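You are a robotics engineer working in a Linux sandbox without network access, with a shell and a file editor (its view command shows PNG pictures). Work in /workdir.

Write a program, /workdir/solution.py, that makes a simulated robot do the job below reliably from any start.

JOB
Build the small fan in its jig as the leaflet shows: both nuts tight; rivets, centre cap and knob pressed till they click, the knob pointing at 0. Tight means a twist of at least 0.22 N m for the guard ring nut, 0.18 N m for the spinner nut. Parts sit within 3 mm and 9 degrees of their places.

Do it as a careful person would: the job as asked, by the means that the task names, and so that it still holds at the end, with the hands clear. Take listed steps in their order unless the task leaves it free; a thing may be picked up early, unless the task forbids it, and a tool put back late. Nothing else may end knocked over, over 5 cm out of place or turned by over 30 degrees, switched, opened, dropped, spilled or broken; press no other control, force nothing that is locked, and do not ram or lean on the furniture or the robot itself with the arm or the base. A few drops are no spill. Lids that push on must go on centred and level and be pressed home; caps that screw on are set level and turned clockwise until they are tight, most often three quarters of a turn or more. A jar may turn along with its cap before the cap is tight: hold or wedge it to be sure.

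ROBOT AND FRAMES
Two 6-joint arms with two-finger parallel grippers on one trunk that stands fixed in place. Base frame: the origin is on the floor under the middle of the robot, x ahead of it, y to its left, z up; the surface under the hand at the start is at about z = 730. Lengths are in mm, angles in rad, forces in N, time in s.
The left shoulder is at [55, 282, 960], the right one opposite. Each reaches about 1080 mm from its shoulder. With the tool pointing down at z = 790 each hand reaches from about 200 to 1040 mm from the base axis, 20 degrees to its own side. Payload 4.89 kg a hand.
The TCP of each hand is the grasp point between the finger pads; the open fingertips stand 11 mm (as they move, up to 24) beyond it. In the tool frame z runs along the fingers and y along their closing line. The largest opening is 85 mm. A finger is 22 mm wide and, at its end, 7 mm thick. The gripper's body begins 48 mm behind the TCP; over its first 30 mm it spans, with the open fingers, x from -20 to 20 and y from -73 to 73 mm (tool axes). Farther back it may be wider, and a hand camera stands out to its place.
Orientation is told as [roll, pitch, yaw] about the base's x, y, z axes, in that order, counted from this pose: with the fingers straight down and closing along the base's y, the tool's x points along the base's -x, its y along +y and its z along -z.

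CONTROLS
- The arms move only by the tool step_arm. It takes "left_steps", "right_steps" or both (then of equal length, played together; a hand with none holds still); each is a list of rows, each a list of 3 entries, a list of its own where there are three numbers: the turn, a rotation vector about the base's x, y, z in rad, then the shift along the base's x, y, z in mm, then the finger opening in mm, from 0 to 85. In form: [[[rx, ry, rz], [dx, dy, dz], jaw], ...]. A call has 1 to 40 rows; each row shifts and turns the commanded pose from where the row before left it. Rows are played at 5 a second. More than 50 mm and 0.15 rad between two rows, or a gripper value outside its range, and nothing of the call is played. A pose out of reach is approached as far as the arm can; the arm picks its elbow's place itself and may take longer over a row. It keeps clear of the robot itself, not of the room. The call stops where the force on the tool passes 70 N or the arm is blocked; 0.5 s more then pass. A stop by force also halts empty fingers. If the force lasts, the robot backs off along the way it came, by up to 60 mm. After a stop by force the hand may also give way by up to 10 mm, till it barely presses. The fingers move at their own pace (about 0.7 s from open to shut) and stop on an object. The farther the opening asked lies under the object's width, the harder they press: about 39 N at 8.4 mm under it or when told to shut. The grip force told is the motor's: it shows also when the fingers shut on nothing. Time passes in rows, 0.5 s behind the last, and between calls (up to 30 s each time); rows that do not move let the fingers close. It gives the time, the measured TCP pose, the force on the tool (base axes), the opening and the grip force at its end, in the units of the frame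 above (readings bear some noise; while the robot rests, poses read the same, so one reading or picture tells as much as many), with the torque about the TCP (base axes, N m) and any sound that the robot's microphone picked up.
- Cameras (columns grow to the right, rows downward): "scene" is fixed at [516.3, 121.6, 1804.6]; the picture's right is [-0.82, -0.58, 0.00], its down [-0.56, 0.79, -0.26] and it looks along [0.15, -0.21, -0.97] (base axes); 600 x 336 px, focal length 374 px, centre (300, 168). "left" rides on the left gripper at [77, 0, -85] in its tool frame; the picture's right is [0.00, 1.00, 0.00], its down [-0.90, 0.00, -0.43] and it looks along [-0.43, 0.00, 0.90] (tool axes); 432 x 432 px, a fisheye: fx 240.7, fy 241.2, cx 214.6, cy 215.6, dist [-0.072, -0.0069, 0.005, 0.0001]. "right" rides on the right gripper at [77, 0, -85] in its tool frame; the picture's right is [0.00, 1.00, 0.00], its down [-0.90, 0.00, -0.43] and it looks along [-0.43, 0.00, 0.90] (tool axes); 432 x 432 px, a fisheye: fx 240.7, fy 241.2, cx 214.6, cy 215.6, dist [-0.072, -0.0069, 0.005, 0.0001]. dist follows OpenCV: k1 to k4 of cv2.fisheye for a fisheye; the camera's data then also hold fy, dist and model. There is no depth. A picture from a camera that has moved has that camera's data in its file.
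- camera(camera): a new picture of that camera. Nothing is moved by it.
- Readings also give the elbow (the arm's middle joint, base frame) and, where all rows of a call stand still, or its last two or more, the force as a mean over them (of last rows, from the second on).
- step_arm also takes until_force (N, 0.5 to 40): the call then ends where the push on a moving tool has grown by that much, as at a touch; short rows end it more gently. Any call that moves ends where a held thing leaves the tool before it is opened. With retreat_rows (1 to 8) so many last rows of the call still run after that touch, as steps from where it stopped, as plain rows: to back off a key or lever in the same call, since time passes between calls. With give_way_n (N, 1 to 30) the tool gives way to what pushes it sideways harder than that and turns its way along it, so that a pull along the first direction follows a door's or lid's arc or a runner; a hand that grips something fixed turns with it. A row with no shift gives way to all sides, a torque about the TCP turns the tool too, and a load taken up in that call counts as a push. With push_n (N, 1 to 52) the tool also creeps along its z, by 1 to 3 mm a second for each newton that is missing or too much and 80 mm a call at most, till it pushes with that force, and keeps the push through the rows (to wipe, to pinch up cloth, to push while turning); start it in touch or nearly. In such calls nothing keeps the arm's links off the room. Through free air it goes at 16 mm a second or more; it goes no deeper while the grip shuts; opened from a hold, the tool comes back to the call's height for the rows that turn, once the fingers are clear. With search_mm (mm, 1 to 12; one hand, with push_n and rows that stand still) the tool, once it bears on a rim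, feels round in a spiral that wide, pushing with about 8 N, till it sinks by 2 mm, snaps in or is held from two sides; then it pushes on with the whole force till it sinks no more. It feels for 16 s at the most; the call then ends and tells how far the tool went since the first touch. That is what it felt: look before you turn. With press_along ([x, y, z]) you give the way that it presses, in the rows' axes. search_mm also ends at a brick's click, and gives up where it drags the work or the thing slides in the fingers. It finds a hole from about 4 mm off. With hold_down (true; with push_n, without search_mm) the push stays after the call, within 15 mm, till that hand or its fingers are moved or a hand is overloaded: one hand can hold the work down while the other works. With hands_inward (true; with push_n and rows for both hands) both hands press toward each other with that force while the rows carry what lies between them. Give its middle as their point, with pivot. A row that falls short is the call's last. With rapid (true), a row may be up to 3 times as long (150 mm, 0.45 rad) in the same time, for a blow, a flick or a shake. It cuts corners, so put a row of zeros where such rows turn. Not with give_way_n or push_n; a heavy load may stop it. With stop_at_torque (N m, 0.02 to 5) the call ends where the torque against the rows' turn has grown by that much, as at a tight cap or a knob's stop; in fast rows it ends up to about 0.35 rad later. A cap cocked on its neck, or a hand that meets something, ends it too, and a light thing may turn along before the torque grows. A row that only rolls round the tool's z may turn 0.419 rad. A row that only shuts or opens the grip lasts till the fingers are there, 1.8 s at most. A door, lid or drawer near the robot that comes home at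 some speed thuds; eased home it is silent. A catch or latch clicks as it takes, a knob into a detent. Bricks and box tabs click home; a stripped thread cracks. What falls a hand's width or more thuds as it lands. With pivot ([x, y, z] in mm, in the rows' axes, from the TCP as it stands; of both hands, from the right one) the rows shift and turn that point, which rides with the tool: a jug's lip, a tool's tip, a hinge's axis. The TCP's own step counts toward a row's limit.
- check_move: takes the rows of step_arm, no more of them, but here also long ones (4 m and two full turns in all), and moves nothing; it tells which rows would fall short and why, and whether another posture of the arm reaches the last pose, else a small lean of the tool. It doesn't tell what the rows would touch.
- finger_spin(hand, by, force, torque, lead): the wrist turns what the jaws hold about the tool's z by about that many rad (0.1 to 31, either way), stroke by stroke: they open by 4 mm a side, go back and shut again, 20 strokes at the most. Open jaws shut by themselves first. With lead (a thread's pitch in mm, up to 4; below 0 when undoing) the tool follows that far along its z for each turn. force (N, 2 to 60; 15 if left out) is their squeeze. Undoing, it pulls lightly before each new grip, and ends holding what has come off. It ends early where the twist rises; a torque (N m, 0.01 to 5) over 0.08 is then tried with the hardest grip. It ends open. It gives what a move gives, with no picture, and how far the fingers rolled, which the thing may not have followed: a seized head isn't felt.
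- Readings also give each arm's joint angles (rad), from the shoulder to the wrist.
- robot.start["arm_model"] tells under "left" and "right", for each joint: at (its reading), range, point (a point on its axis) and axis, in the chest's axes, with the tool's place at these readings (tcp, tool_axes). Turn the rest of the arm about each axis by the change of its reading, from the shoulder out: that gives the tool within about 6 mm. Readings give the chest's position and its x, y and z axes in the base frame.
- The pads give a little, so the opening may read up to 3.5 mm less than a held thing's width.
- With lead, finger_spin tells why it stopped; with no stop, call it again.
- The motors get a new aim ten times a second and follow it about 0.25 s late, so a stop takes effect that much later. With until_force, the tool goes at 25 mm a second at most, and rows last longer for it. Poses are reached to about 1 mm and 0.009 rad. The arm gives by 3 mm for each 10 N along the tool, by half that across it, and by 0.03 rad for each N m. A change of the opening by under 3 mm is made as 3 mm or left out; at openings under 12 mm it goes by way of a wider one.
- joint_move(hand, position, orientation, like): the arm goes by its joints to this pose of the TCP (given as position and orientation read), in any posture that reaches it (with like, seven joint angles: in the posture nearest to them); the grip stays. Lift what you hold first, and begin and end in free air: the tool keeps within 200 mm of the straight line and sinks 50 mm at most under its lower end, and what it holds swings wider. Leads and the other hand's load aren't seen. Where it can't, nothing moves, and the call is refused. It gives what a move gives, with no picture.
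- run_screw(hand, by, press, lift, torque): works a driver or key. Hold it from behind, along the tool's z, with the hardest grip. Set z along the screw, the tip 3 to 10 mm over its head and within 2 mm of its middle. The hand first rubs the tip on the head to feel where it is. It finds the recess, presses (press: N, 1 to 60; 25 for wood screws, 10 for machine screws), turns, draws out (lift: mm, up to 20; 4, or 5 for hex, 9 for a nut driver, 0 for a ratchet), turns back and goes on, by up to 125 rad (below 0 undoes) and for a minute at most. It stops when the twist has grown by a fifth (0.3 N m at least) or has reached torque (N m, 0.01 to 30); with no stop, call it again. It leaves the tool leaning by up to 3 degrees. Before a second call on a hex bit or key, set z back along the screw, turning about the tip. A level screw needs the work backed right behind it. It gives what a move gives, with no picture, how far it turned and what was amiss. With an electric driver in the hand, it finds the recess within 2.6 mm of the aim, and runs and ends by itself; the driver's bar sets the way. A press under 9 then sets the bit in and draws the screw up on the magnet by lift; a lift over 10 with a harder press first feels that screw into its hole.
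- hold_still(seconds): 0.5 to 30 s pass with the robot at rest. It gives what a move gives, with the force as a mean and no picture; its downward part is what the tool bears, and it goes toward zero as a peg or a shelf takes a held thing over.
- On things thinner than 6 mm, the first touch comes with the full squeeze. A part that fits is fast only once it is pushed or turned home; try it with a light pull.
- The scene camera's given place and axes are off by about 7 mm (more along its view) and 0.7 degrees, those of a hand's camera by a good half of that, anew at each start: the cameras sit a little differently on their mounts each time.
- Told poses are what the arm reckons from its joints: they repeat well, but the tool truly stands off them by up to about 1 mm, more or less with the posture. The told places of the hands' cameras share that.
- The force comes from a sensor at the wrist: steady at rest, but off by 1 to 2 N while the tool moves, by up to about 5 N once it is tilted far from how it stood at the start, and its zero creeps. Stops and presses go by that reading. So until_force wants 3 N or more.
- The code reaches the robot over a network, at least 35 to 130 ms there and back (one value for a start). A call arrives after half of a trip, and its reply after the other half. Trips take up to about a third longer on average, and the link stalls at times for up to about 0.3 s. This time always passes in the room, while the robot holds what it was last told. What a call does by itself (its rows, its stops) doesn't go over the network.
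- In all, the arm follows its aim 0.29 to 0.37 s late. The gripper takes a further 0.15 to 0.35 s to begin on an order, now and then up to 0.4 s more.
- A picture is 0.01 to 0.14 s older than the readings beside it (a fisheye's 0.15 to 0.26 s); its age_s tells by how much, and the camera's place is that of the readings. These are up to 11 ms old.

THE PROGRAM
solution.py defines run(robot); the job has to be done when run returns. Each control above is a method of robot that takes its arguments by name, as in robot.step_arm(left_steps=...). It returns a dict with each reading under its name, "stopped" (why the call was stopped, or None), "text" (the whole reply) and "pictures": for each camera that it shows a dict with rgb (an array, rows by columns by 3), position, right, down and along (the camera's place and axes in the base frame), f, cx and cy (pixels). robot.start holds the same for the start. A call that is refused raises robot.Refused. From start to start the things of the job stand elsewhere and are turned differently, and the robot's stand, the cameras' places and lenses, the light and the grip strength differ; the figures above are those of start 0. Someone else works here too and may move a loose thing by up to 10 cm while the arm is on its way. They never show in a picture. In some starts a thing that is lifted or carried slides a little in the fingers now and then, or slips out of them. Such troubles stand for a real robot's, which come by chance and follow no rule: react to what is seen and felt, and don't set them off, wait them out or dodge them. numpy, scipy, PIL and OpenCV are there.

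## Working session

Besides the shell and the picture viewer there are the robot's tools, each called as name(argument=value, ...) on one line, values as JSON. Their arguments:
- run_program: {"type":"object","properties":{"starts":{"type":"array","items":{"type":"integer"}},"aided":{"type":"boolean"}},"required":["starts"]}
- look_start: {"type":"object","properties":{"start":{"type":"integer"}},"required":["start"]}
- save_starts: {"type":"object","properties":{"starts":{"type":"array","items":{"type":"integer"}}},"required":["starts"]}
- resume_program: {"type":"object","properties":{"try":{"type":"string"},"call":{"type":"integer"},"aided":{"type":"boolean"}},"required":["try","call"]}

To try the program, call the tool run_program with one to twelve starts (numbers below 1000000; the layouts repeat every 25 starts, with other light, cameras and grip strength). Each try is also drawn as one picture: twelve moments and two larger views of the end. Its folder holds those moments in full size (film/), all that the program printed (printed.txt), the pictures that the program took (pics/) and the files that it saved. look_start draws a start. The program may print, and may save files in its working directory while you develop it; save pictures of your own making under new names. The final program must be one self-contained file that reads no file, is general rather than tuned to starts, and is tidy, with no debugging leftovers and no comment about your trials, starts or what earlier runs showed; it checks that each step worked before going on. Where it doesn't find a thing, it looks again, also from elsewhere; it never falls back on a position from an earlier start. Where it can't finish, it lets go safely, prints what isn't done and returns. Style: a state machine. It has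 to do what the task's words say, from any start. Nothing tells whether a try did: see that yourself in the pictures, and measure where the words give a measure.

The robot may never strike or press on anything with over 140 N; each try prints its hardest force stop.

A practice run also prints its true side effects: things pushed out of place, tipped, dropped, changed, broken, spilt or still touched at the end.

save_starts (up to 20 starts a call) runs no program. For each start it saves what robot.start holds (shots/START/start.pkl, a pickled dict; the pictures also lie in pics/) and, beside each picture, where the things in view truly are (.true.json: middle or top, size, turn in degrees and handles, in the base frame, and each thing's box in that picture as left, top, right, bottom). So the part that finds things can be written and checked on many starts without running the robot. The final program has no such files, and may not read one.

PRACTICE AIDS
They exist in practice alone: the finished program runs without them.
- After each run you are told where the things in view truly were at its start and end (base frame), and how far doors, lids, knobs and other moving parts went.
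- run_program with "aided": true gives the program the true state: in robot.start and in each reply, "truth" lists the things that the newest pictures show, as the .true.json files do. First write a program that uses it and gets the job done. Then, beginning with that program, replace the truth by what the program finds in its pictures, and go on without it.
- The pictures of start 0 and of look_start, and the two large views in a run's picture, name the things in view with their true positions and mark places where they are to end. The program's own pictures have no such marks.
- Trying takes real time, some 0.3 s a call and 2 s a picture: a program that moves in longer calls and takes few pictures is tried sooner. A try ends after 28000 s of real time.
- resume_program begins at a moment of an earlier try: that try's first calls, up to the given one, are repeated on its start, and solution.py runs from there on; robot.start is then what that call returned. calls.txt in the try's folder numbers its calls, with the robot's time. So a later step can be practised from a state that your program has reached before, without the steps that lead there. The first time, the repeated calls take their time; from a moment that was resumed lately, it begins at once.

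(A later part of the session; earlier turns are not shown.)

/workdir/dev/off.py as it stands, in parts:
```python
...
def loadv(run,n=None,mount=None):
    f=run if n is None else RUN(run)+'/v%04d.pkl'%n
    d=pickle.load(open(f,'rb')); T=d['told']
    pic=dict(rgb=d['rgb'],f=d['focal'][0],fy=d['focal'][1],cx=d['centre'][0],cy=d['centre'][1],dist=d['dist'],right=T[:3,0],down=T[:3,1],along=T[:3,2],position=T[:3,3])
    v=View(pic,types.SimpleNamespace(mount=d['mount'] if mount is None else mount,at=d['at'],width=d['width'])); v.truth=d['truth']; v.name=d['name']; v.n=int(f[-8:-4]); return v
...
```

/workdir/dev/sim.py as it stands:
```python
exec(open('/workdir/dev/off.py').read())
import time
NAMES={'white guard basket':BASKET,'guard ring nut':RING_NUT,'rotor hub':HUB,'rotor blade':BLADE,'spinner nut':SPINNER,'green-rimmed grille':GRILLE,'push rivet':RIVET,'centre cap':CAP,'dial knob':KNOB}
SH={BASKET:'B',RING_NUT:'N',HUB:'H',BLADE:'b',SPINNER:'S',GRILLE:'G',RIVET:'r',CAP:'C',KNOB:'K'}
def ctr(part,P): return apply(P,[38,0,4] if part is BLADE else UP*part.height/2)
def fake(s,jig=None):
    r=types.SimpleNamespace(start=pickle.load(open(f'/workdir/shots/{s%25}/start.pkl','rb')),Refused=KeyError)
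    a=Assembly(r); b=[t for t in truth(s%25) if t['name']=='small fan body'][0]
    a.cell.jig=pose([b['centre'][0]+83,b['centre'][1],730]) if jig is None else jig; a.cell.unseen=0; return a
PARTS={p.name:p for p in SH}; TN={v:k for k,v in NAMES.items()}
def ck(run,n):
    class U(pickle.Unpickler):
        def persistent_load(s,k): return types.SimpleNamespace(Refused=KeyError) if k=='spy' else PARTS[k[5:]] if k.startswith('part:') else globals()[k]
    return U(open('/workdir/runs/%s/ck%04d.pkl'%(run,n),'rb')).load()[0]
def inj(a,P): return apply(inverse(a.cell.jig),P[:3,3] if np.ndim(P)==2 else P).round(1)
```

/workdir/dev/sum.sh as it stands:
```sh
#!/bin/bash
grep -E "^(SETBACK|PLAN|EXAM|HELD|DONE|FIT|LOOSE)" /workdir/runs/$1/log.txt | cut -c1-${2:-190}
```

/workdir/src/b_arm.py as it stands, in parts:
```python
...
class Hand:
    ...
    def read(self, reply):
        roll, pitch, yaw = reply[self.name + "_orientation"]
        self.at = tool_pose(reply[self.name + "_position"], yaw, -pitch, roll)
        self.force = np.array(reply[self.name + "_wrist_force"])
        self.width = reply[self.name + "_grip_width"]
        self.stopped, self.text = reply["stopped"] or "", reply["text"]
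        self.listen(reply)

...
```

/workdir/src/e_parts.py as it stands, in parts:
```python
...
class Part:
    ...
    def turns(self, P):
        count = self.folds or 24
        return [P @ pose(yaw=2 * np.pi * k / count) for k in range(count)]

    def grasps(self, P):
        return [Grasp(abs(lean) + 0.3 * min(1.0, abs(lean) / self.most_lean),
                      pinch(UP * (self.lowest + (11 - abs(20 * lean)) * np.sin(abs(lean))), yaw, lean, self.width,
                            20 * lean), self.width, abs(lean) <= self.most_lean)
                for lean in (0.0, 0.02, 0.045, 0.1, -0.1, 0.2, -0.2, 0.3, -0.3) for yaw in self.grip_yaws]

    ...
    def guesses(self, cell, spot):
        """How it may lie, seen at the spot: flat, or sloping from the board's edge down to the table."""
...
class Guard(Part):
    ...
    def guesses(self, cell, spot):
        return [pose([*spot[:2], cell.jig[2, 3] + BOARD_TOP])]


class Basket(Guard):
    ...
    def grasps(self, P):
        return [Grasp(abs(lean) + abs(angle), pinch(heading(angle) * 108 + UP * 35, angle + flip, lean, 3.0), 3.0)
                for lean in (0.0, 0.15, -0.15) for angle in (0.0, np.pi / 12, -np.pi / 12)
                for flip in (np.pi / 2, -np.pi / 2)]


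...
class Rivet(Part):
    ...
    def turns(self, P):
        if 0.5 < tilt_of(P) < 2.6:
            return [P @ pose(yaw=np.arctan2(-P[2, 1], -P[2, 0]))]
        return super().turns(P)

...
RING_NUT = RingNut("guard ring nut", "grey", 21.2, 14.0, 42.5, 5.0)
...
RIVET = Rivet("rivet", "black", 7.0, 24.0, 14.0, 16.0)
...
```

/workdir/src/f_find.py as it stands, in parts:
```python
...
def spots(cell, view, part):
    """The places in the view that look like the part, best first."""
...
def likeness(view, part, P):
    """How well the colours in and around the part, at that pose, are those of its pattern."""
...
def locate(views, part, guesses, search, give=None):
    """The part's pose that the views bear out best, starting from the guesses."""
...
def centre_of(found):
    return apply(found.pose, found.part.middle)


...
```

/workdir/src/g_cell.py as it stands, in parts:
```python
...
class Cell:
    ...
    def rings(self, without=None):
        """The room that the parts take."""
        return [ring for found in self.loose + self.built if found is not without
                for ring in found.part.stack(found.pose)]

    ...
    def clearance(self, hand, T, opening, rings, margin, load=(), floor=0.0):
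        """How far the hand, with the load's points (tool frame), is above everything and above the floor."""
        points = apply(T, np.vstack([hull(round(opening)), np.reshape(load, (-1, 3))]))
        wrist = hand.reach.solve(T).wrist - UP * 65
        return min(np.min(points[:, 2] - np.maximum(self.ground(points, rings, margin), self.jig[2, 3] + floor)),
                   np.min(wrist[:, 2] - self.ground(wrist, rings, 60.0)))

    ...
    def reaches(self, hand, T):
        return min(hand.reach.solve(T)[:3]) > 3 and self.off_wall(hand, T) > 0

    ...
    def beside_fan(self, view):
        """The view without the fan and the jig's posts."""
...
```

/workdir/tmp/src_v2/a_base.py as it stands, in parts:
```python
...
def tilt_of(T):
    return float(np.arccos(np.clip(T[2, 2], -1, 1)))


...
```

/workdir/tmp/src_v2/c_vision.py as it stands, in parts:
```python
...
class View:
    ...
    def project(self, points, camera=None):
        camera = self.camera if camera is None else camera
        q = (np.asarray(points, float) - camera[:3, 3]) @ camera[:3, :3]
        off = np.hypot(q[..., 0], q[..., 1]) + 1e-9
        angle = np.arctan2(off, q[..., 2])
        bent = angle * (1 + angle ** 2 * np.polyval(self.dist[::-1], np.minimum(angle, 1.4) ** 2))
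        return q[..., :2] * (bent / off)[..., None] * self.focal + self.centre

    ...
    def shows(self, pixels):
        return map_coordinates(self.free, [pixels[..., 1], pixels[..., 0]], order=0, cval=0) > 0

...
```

View /workdir/tmp/m.png

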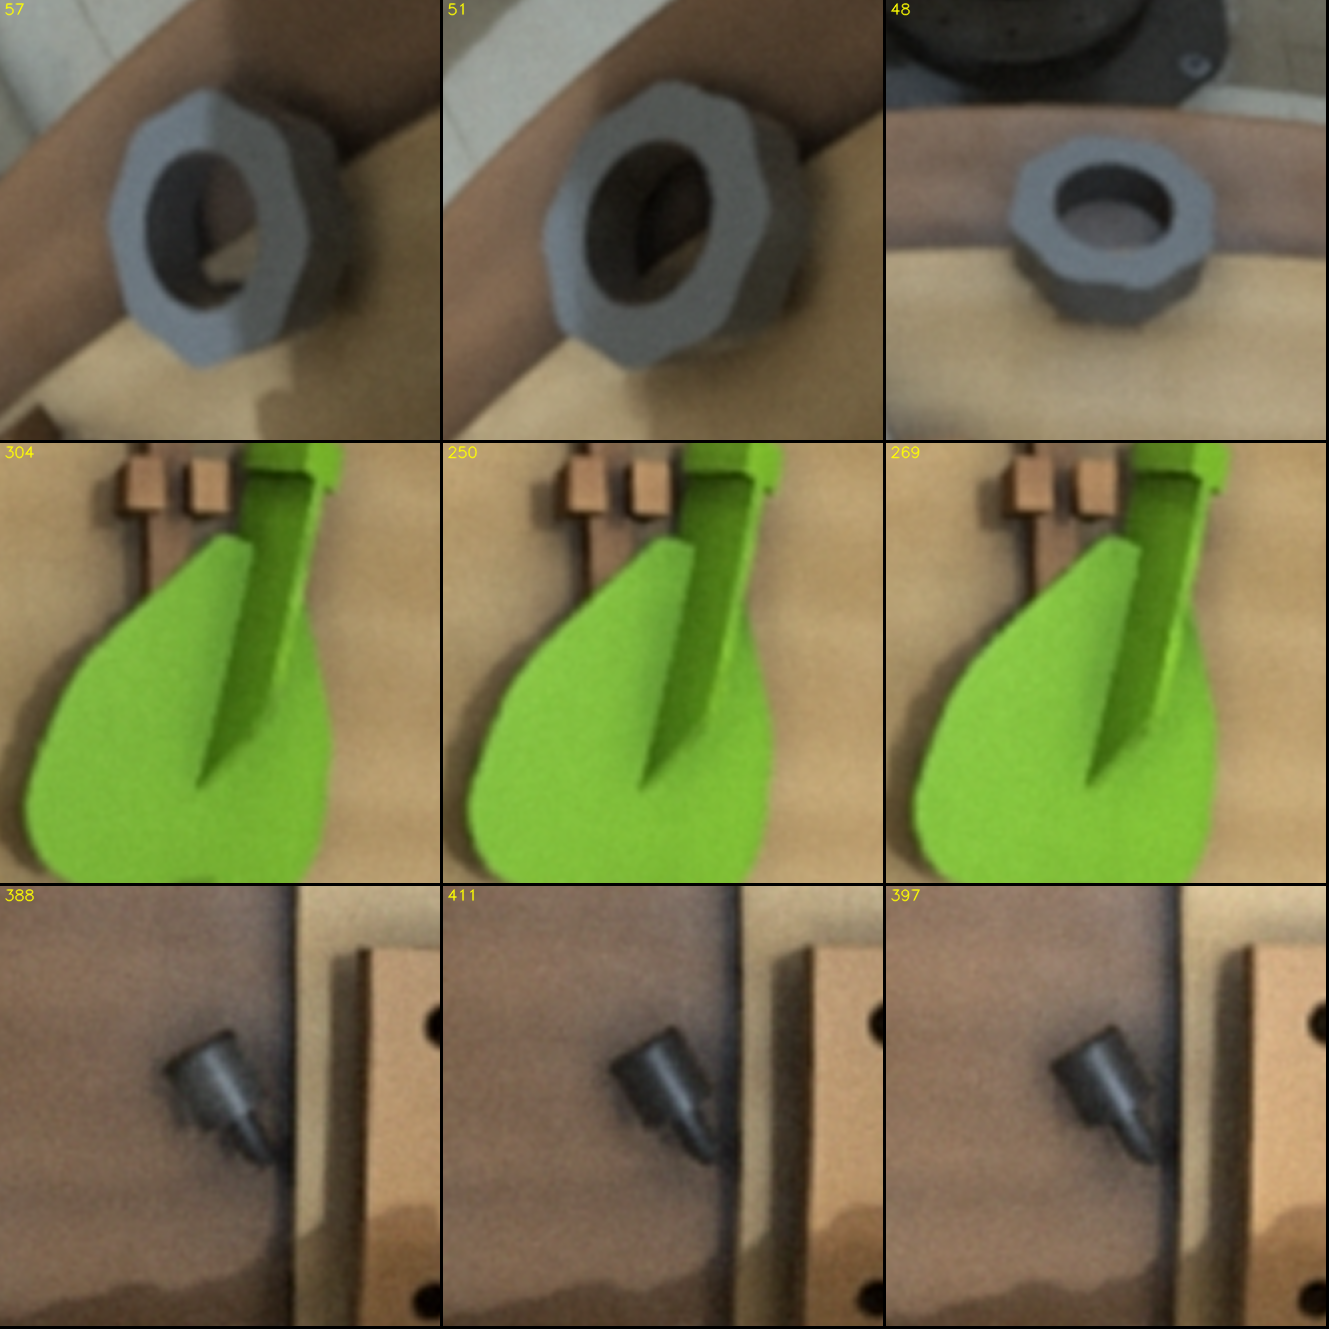

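```bash
cd /workdir && cat > tmp/held.py <<'E'
import re,glob,sys,numpy as np,collections
S=collections.defaultdict(list)
for f in sorted(sum([glob.glob('/workdir/runs/%s/log.txt'%a) for a in sys.argv[1:]],[])):
    for l in open(f):
        m=re.match(r'HELD (.*)@(\[.*?\]) t(\d+) err(\[.*?\]) truetilt (\S+) dyaw (\S+) vs plan (\[.*\])',l)
        if not m: continue
        e=np.array(eval(m[4])); p=np.array(eval(m[7])); S[m[1]].append(np.r_[e,float(m[6]),float(m[5])])
        if np.abs(e).max()>2.6 or abs(float(m[6]))>4 or abs(float(m[5])-float(m[3]))>5 or np.abs(p[:3]).max()>2.5: print(f[14:-8],l[5:].strip())
for k,v in S.items(): v=np.array(v); print(k,len(v),np.median(v,0).round(1),v.std(0).round(1))
E
python3 tmp/held.py '023*' '022*'; for r in 023_start114 023_start111 023_start123 023_start115 022_start107; do echo $r; dev/sum.sh $r 150 | grep -v ^FIT | grep -A3 "left the tool" | grep -v SETBACK; done
```

```text
022_start102 basket@[0.4, 1.4, 159.2] t1 err[0.8, 0.2, 0.5] truetilt 1 dyaw 0 vs plan [-1.13, 1.18, 2.51, -0.02, -0.01, -0.0]
022_start103 basket@[0.9, 1.3, 158.2] t2 err[1.3, 0.2, 0.5] truetilt 1 dyaw -1 vs plan [-1.52, 2.6, 3.73, -0.03, -0.01, -0.01]
022_start103 rivet@[-81.7, 85.1, 152.8] t0 err[-0.4, 0.9, -10.0] truetilt 2 dyaw 0 vs plan [0.0, 0.0, 0.0, 0.0, 0.0, 0.0]
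022_start107 basket@[0.7, 0.9, 159.1] t1 err[0.6, -0.4, 0.7] truetilt 1 dyaw -0 vs plan [-0.43, 1.94, 2.59, -0.03, -0.0, -0.01]
022_start107 hub@[1.6, 0.8, 146.0] t1 err[-1.6, 0.5, 2.7] truetilt 1 dyaw 1 vs plan [0.33, 0.58, -0.24, 0.0, 0.02, -0.01]
022_start107 rivet@[85.9, -86.6, 153.6] t0 err[-0.1, 0.2, 0.3] truetilt 10 dyaw 0 vs plan [-1.38, -0.11, -0.1, 0.0, 0.0, -0.0]
022_start114 basket@[0.0, 0.6, 160.0] t1 err[-0.1, -0.3, 0.2] truetilt 1 dyaw -0 vs plan [0.21, 1.24, 2.68, -0.02, -0.0, 0.01]
023_start100 blade@[-24.1, 45.4, 134.4] t0 err[-0.5, -2.4, 1.8] truetilt 10 dyaw 1 vs plan [1.51, -0.59, 0.55, 0.01, -0.0, -0.0]
023_start101 basket@[-1.1, 1.0, 160.2] t1 err[-0.7, -0.5, 0.2] truetilt 1 dyaw -1 vs plan [0.85, 1.0, 2.61, -0.02, 0.0, 0.01]
023_start103 basket@[1.1, 1.8, 159.3] t2 err[0.5, 0.8, 0.6] truetilt 1 dyaw -1 vs plan [-1.42, 2.49, 3.83, -0.03, -0.01, -0.0]
023_start103 rivet@[-82.0, -84.0, 153.5] t0 err[1.6, 0.9, -3.2] truetilt 1 dyaw 0 vs plan [-1.9, 0.3, -0.18, -0.0, -0.0, -0.0]
023_start104 basket@[0.9, 1.7, 159.7] t1 err[-0.4, 0.6, -0.1] truetilt 1 dyaw -1 vs plan [-0.5, 1.9, 2.73, -0.02, -0.01, -0.0]
023_start108 basket@[-1.2, 1.0, 159.4] t1 err[-1.3, -0.1, 0.4] truetilt 1 dyaw 0 vs plan [0.92, 1.56, 3.04, -0.03, -0.0, 0.01]
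023_start108 hub@[-1.6, -0.4, 145.3] t0 err[-2.7, 1.6, 2.2] truetilt 2 dyaw -1 vs plan [0.74, -0.33, 0.67, -0.01, -0.0, 0.01]
023_start111 spinner nut@[0.6, -1.1, 147.9] t0 err[-0.1, -0.5, 0.3] truetilt 9 dyaw 0 vs plan [-0.16, -0.85, -0.24, 0.0, -0.0, 0.0]
023_start118 basket@[0.5, 1.4, 159.3] t1 err[-0.3, 0.5, 0.9] truetilt 1 dyaw -0 vs plan [-0.55, 1.95, 3.0, -0.02, -0.0, -0.0]
023_start121 knob@[-168.4, 0.1, 72.6] t0 err[0.1, -0.3, -0.3] truetilt 1 dyaw -7 vs plan [0.34, 0.02, -0.12, -0.0, 0.01, 0.1]
basket 17 [0.3 0.1 0.2 0.  1. ] [0.8 0.4 0.4 0.4 0. ]
guard ring nut 15 [-0.4  0.3  0.5  0.   1. ] [0.8 0.5 0.6 0.  0.4]
hub 16 [-0.4  0.4  1.4  0.   1. ] [1.2 0.6 0.7 0.6 1. ]
blade 46 [0.  0.2 0.  0.  2. ] [0.9 1.  0.9 0.3 1.5]
spinner nut 13 [-0.3  0.1 -0.2  0.   1. ] [0.8 0.4 0.7 0.  2.3]
grille 13 [ 0.5  0.5 -1.3  0.   1. ] [0.7 0.5 0.5 0.4 0.6]
rivet 57 [-0.2  0.  -0.5  0.   1. ] [0.8 0.6 1.5 0.  1.6]
centre cap 9 [-0.3 -0.3 -1.5  0.   2. ] [0.8 0.5 0.6 0.  0.8]
knob 9 [ 0.3  0.2 -0.3  1.   2. ] [0.4 0.4 0.7 2.5 1.4]
023_start114
EXAM choose_grasp 0.69 basket@[15.5, 259.5, 34.3] t0 err[-0.9, -0.2, 0.2] truetilt 0 dyaw 1
PLAN left cost 0.02 w 3 open 17 pick 0/5 put 0/14 seat
HELD basket@[0.7, 0.3, 159.9] t1 err[-0.5, -0.5, -0.3] truetilt 1 dyaw 0 vs plan [-0.15, 1.08, 2.48, -0.02, -0.0, 0.0]
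--
EXAM choose_grasp 0.91 blade@[-175.6, -106.2, 21.6] t4 err[0.4, -0.2, -0.5] truetilt 0 dyaw -2
PLAN right cost 0.19 w 3 open 17 pick 4/-21 put 0/-140 seat
HELD blade@[-26.0, -43.6, 134.3] t0 err[0.9, -0.4, 1.2] truetilt 3 dyaw -1 vs plan [0.9, 0.7, -0.6, -0.0, 0.0, 0.01]
023_start111
EXAM choose_grasp 0.84 blade@[-174.1, -105.9, 21.6] t4 err[-0.0, 0.0, -0.1] truetilt 0 dyaw -2
PLAN right cost 0.17 w 3 open 17 pick 5/-18 put 5/-19 seat
HELD blade@[53.5, 0.2, 135.2] t0 err[0.8, 0.7, 0.5] truetilt 1 dyaw 0 vs plan [-0.82, -0.27, -0.29, 0.0, 0.0, -0.0]
023_start123
EXAM choose_grasp 0.72 basket@[0.7, 228.9, 33.8] t1 err[-0.4, -0.0, -0.7] truetilt 0 dyaw -0
PLAN left cost 0.03 w 3 open 17 pick 1/5 put 0/22 seat
HELD basket@[0.1, 0.7, 159.5] t1 err[-0.2, -0.2, -0.0] truetilt 1 dyaw 0 vs plan [-0.35, 1.41, 2.03, -0.02, -0.01, -0.0]
023_start115
EXAM choose_grasp 0.84 blade@[-144.8, 121.1, 13.6] t3 err[-0.2, 0.7, 1.2] truetilt 13 dyaw -3
PLAN left cost 0.18 w 3 open 17 pick 3/11 put 0/139 seat
HELD blade@[-27.0, 44.8, 134.0] t0 err[-1.4, -0.7, 0.5] truetilt 3 dyaw -0 vs plan [1.14, 0.06, -0.2, 0.01, -0.0, -0.0]
022_start107
EXAM choose_grasp 0.56 blade@[-134.9, -204.2, 16.7] t4 err[0.3, 1.2, 0.4] truetilt 22 dyaw -6
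PLAN right cost 0.21 w 3 open 17 pick 4/-40 put 0/-136 seat
HELD blade@[-25.4, -44.3, 134.5] t0 err[2.5, 2.3, -0.8] truetilt 3 dyaw -0 vs plan [0.08, 0.39, -0.28, -0.0, -0.0, 0.0]
```

```bash
cd /workdir && cat > tmp/t.py <<'E'
exec(open('/workdir/dev/sim.py').read())
a=ck('023_start104',383); c=a.cell
f=a.found; c.loose=[x for x in c.loose if x.trust!=0.1]; R=c.rings(without=f); P=RIVET.turns(f.pose)[0]
print(inj(a,P),np.degrees(np.arctan2(P[1,2],P[0,2])),[(x.part.name,inj(a,centre_of(x))) for x in c.loose])
res=[]
for g in RIVET.grasps(f.pose):
    T=P@g.tool
    if not c.reaches(c.right,T): continue
    for m in (0.7,0,-1,-2,-3):
        if c.clearance(c.right,T,g.width+4,R,m)>1.2: res.append((m,g.cost,g.width)); break
print(sorted(res,key=lambda r:(-r[0],r[1]))[:8])
# ring nut in 118
a=ck('023_start118',112); c=a.cell
for f in sorted(glob.glob('/workdir/runs/023_start118/v*.pkl')):
    v=loadv(f)
    if not(24<v.n<48 or 84<v.n<113): continue
    t=np.array([489.,30,745]); px=v.project(t)
    if not v.shows(px[None])[0]: continue
    vv=c.beside_fan(v) if v.n>60 else v
    S=[s for s in spots(c,vv,RING_NUT) if np.linalg.norm((s-t)[:2])<25]
    F=locate([vv],RING_NUT,RING_NUT.guesses(c,S[0] if S else t),6)
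    print(v.n,px.round(),'d%.0f'%np.linalg.norm(v.eye-t),'spot',[(s-t).round() for s in S],'trust %.2f like %.2f'%(F.trust,likeness(vv,RING_NUT,F.pose)),(centre_of(F)-t).round(1),np.degrees(tilt_of(F.pose)).round())
E
python3 tmp/t.py
```

```text
[-171.1 -403.4    7.1] -148.78133805891858 [('centre cap', array([-157.8,  403.9,   16.8])), ('knob', array([-169.2,  304.8,   17.1]))]
[(0, np.float64(1.256), 14.0), (0, np.float64(1.256), 14.0), (0, np.float64(1.556), 14.0), (0, np.float64(1.556), 14.0), (-1, np.float64(0.8160000000000001), 14.0), (-1, np.float64(0.8160000000000001), 14.0), (-1, np.float64(1.116), 14.0), (-1, np.float64(1.116), 14.0)]
26 [148. 138.] d309 spot [] trust 0.13 like 0.24 [-1.4 -0.1  0.1] 22.0
28 [ 54. 139.] d388 spot [] trust 0.00 like 0.00 [-489.  -30. -738.] 0.0
31 [382. 152.] d384 spot [] trust 0.00 like 0.04 [-489.  -30. -738.] 0.0
38 [89. 63.] d402 spot [] trust 0.00 like 0.00 [-489.  -30. -738.] 0.0
40 [  8. 157.] d488 spot [] trust 0.00 like 0.00 [-489.  -30. -738.] 0.0
46 [144. 133.] d249 spot [] trust 0.12 like 0.24 [-0.9  0.2  0.1] 22.0
85 [318.  46.] d390 spot [] trust 0.00 like 0.00 [-489.  -30. -738.] 0.0
88 [275.  52.] d350 spot [] trust 0.00 like 0.03 [-489.  -30. -738.] 0.0
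91 [148. 137.] d309 spot [] trust 0.02 like 0.03 [-1.8 -0.3  0.1] 22.0
94 [383. 152.] d384 spot [] trust 0.00 like 0.00 [-489.  -30. -738.] 0.0
97 [90. 64.] d402 spot [] trust 0.00 like 0.00 [-489.  -30. -738.] 0.0
103 [ 54. 139.] d388 spot [] trust 0.00 like 0.00 [-489.  -30. -738.] 0.0
109 [  8. 157.] d487 spot [] trust 0.00 like 0.00 [-489.  -30. -738.] 0.0
```

View /workdir/runs/023_start123/film.png

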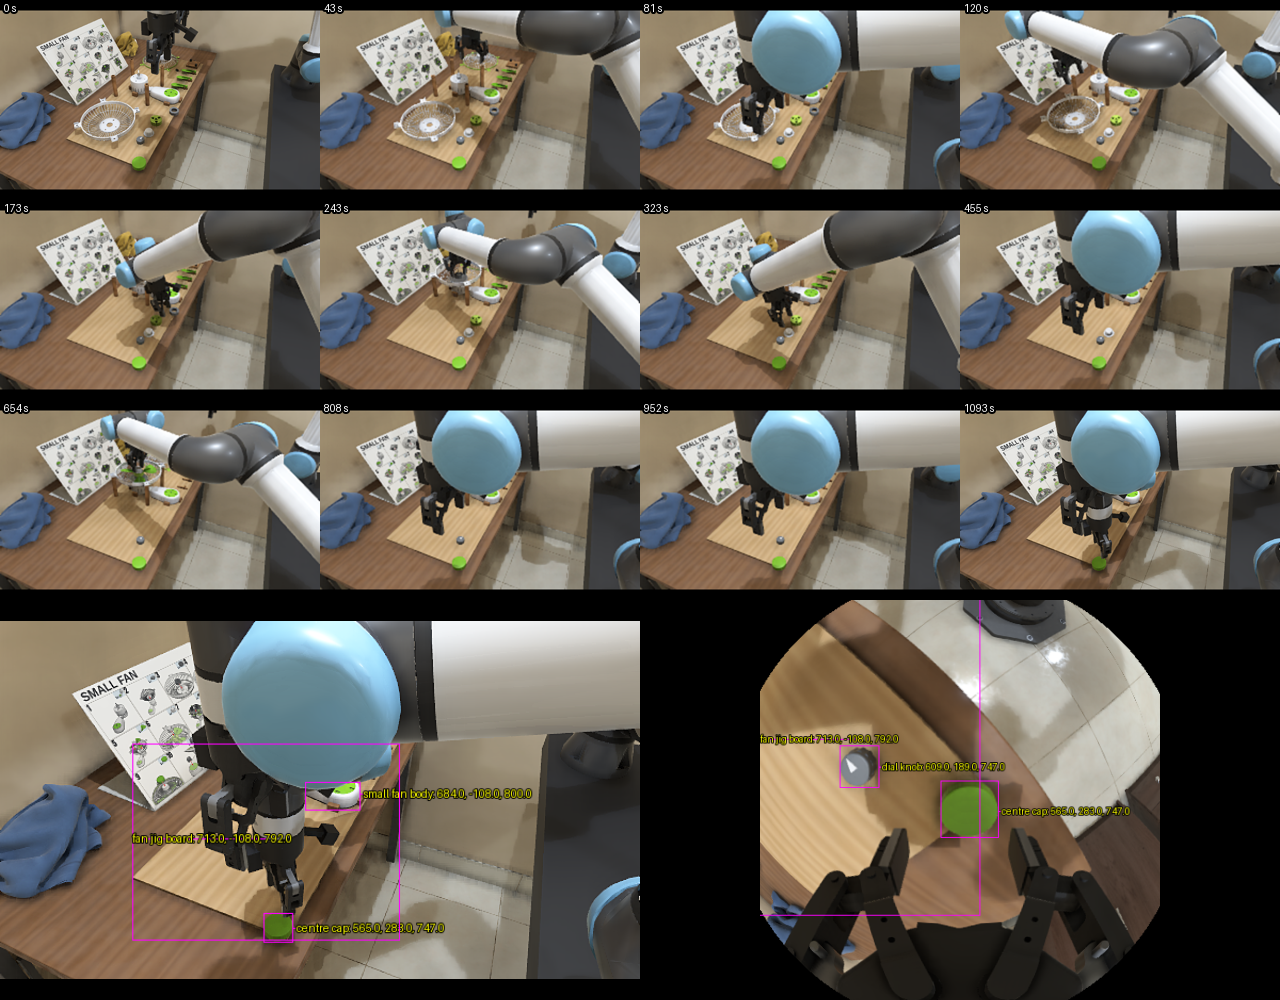

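```bash
cd /workdir && wc -l src/*.py dev/*.py && cat src/a_base.py src/b_arm.py
```

```text
    94 src/a_base.py
   177 src/b_arm.py
   263 src/c_vision.py
    87 src/d_jig.py
   417 src/e_parts.py
   108 src/f_find.py
   204 src/g_cell.py
   125 src/h_plan.py
   476 src/i_job.py
    16 dev/e1.py
    47 dev/e10.py
    22 dev/e2.py
    18 dev/e3.py
    12 dev/e4.py
    17 dev/e5.py
    16 dev/e6.py
    27 dev/e7.py
    46 dev/e8.py
    24 dev/e9.py
    22 dev/edge.py
    41 dev/geo.py
    65 dev/harness.py
    50 dev/main.py
    14 dev/mont.py
    31 dev/mv.py
    54 dev/off.py
    15 dev/sim.py
    23 dev/view.py
  2511 total
"""Build the small fan in its jig.

Lengths are in mm, angles in rad.  Poses are 4 x 4 matrices.  The jig frame has its origin on the
motor's axis at the height of the table top, with x pointing from the dial to the motor.
"""
from collections import Counter, namedtuple
from copy import copy
from functools import lru_cache

import cv2
import numpy as np
from scipy.ndimage import map_coordinates, maximum_filter
from scipy.spatial.transform import Rotation

UP = np.array([0.0, 0.0, 1.0])
DOWN_AXES = np.diag([-1.0, 1.0, -1.0])


class Setback(Exception):
    """A step did not work this time; it may be tried again."""


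# ---------------------------------------------------------------- poses

def turn(vector):
    return Rotation.from_rotvec(vector).as_matrix()


def pose(position=(0, 0, 0), axes=None, yaw=0.0):
    T = np.eye(4)
    T[:3, :3] = turn([0, 0, yaw]) if axes is None else axes
    T[:3, 3] = position
    return T


def tool_pose(position, yaw=0.0, lean=0.0, roll=0.0):
    """Fingers down, then leaning forward (away from the hand's camera), then turned by yaw."""
    return pose(position, Rotation.from_euler("xyz", [roll, -lean, yaw]).as_matrix() @ DOWN_AXES)


def inverse(T):
    return pose(-T[:3, :3].T @ T[:3, 3], T[:3, :3].T)


def apply(T, points):
    return np.asarray(points, float) @ T[:3, :3].T + T[:3, 3]


def shifted(T, by):
    return pose(T[:3, 3] + by, T[:3, :3])


def raised(T, height):
    return shifted(T, UP * height)


def nudged(T, step):
    """T moved in its own frame by three lengths and three turns."""
    return T @ pose(step[:3], turn(step[3:]))


def difference(A, B):
    """The shift and the turn, in base axes, that lead from A to B."""
    return B[:3, 3] - A[:3, 3], Rotation.from_matrix(B[:3, :3] @ A[:3, :3].T).as_rotvec()


def distance(A, B):
    return float(np.linalg.norm(A[:3, 3] - B[:3, 3]))


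def yaw_of(T):
    return float(np.arctan2(T[1, 0] - T[0, 1], T[0, 0] + T[1, 1]))


def tilt_of(T):
    return float(np.arccos(np.clip(T[2, 2], -1, 1)))


def level(T, height):
    """T set level at that height."""
    return pose([*T[:2, 3], height], yaw=yaw_of(T))


def wrap(angle, period=2 * np.pi):
    return (angle + period / 2) % period - period / 2


def unit(v):
    return v / (np.linalg.norm(v, axis=-1, keepdims=True) + 1e-12)


def heading(angle):
    return np.stack([np.cos(angle), np.sin(angle), 0 * np.asarray(angle, float)], -1)


# ---------------------------------------------------------------- the arms

CAMERA_PLACE, CAMERA_AXIS = np.array([77.0, 0.0, -85.0]), np.array([-0.43, 0.0, 0.903])
OPEN = 85.0


def fingertip(opening):
    """How far the fingertips stand beyond the TCP; they advance as the linkage closes."""
    swing = (opening / 2 - 4.9) / 57.1
    return 11.0 + 0.93 * (57.1 * np.sqrt(1 - swing ** 2) - 43.0)


@lru_cache(maxsize=None)
def hull(opening):
    """Points on the outside of the gripper and its camera, in the tool frame."""
    tip, half = fingertip(opening), opening / 2
    finger = [(11, half + out, tip - back) for out, back in (
        (0, 0), (3.5, 0), (7, 0), (0, 7), (9, 7), (0, 14), (11, 12), (13, 18), (17, 24), (21, 30))]
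    sections = [*finger, (14, half + 24, tip - 36), (20, half + 31, -48), (20, 68, -72),
                *((20, y, -48) for y in np.arange(0, half + 20, 14))]
    points = [(x * a, y * b, z) for x, y, z in sections for a in (-1, -0.5, 0, 0.5, 1) for b in (-1, 1)]
    around = heading(np.arange(24) * np.pi / 12)
    body = [around * radius + UP * z for radius, z in ((34, -72), (52, -79), (52, -110), (52, -140), (52, -170))]
    box = np.array([(a, b, c) for a in (-20, 0, 20) for b in (-18, 0, 18) for c in (-20, 14)])
    return np.vstack([points, *body, CAMERA_PLACE + box])


# What is left of the arm's length, of the room before the trunk and of the wrist's range (below zero: nothing);
# the last joint's angle; where the wrist's joints and the forearm's end are.
Posture = namedtuple("Posture", "stretch room supple roll wrist")


class Reach:
    """Closed-form reach of one arm in its usual posture, from the robot's arm model."""

    def __init__(self, model, chest):
        points, axes = np.array(model["point"]) + chest, np.array(model["axis"])
        tcp, side = np.array(model["tcp"]) + chest, axes[1]

        def span(a, b):
            return np.linalg.norm(np.cross(b - a, side))

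        self.base = points[0]
        self.length = span(points[1], points[3]) + span(points[3], points[4])
        self.neck = abs((points[6] - points[5]) @ axes[5])
        self.hand = abs((tcp - points[5]) @ axes[6])
        self.offset = (points[6] - points[0]) @ side
        self.roll_limit = model["range"][6][1] - 0.12

    def solve(self, T):
        x, z = T[:3, 0], T[:3, 2]
        centre = T[:3, 3] - self.hand * z
        flat = (centre - self.base)[:2]
        bearing = np.arctan2(flat[1], flat[0]) - np.arcsin(np.clip(self.offset / np.hypot(*flat), -1, 1))
        ahead = heading(bearing)
        across = np.array([-z[2] * ahead[0], -z[2] * ahead[1], z @ ahead])
        axis = unit(across)
        wrist = centre - self.neck * axis
        out, high = (wrist - self.base) @ ahead, wrist[2] - self.base[2]
        roll = np.arctan2(-axis @ T[:3, 1], -axis @ x)
        supple = min(self.roll_limit - abs(roll), np.linalg.norm(across) - 0.45)
        joints = np.array([centre, wrist, wrist - self.offset * heading(bearing + np.pi / 2)])
        return Posture(self.length - np.hypot(out, high), out - 215.0, 200.0 * supple, roll, joints)


class Hand:
    """One arm with its gripper and camera."""

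    def __init__(self, robot, name, start):
        self.robot, self.name = robot, name
        self.side = 1 if name == "left" else -1
        self.reach = Reach(start["arm_model"][name], np.array(start["chest position"]))
        self.mount = np.zeros(6)
        self.jaw, self.clicked = OPEN, False
        self.read(start)
        self.aim = self.at

    def read(self, reply):
        roll, pitch, yaw = reply[self.name + "_orientation"]
        self.at = tool_pose(reply[self.name + "_position"], yaw, -pitch, roll)
        self.force = np.array(reply[self.name + "_wrist_force"])
        self.width = reply[self.name + "_grip_width"]
        self.stopped, self.text = reply["stopped"] or "", reply["text"]
        self.listen(reply)

    def listen(self, reply):
        self.clicked |= any(line.startswith("heard") and ("snap" in line or "click" in line)
                            for line in reply["text"].split("\n"))

    def play(self, path, rest=0, **options):
        """Play the poses as rows, then `rest` still rows.  True if nothing stopped the hand."""
        path = list(path)
        path += [path[-1] if path else self.aim] * rest
        for first in range(0, len(path), 40):
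            rows = []
            for T in path[first:first + 40]:
                shift, rotation = difference(self.aim, T)
                shift, rotation = shift.round(1), rotation.round(3)
                rows.append([rotation.tolist(), shift.tolist(), round(float(self.jaw), 1)])
                self.aim = pose(self.aim[:3, 3] + shift, turn(rotation) @ self.aim[:3, :3])
            self.read(self.robot.step_arm(**{self.name + "_steps": rows}, **options))
            if self.stopped or "out of reach" in self.text:
                self.aim = self.at
                return False
        return True

    def line(self, goal, stride=30.0, start=None):
        start = self.aim if start is None else start
        shift, rotation = difference(start, goal)
        count = int(max(1, np.ceil(np.linalg.norm(shift) / stride), np.ceil(np.linalg.norm(rotation) / 0.12)))
        return [pose(start[:3, 3] + shift * k / count, turn(rotation * k / count) @ start[:3, :3])
                for k in range(1, count + 1)]

    def glide(self, path, rest=2):
        """Follow the poses through free air.  At rest the aim is drawn toward where the hand truly is."""
        if not self.play(path, rest):
            raise Setback(f"the {self.name} hand was held up: {self.stopped or 'out of reach'}")
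        if rest >= 2:
            shift, rotation = difference(self.aim, self.at)
            self.aim = pose(self.aim[:3, 3] + shift * (1.0 if np.linalg.norm(shift) > 1.5 else 0.3),
                            turn(rotation * (1.0 if np.linalg.norm(rotation) > 0.018 else 0.3)) @ self.aim[:3, :3])

    def move(self, goal, stride=30.0, rest=2):
        self.glide(self.line(goal, stride), rest)

    def settle(self, goal, tolerance):
        """Move to the goal, and take out what the joints' dead band leaves by short hops."""
        self.move(goal, 10.0)
        for _ in range(4):
            shift, rotation = difference(self.at, goal)
            if np.linalg.norm(shift[:2]) < tolerance and np.linalg.norm(rotation) < 0.025 * tolerance:
                return
            hop = pose(goal[:3, 3] + UP * 2.5, turn([0, 0, 0.02]) @ goal[:3, :3])
            self.glide([hop, hop, goal])

    def touch(self, way, force, stride=2.0):
        """Shift by the vector till the hand meets something.  True if it did."""
        start = self.aim
        if self.play(self.line(shifted(start, way), stride), until_force=force):
            return False
        if "as was asked" not in self.stopped:
            raise Setback(f"the {self.name} hand was held up: {self.stopped or 'out of reach'}")
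        self.aim = shifted(start, unit(way) * (difference(start, self.at)[0] @ unit(way)))
        return True

    def press(self, force, **options):
        """Push straight down with the force, then ease off.  Returns the pose under the push."""
        self.play([], rest=7, push_n=force, press_along=[0, 0, -1], **options)
        pressed = self.at
        if not self.stopped:
            self.play([], rest=5, push_n=2.0, press_along=[0, 0, -1])
        self.aim = self.at
        return pressed

    def twist(self, angle, stride, pitch=0.0, **options):
        """Turn about the tool's axis, following a thread of that pitch.  True if nothing stopped the hand."""
        turns = np.linspace(0, angle, int(abs(angle) / stride) + 2)[1:]
        return self.play([raised(self.aim @ pose(yaw=a), -a * pitch / (2 * np.pi)) for a in turns],
                         rapid=stride > 0.15, **options)

    def room_to_turn(self, sense):
        """How far the last joint can still turn the tool clockwise (sense 1) or back (sense -1)."""
        return max(0.0, self.reach.roll_limit + sense * self.reach.solve(self.aim).roll)

    def spin(self, **options):
        self.read(self.robot.finger_spin(hand=self.name, **options))
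        self.aim, self.jaw = self.at, self.width

    def grip(self, opening):
        self.jaw = float(np.clip(opening, 0.0, OPEN))
        self.play([], rest=1)

    def picture(self):
        reply = self.robot.camera(camera=self.name)
        self.listen(reply)
        return View(reply["pictures"][self.name], self)
```

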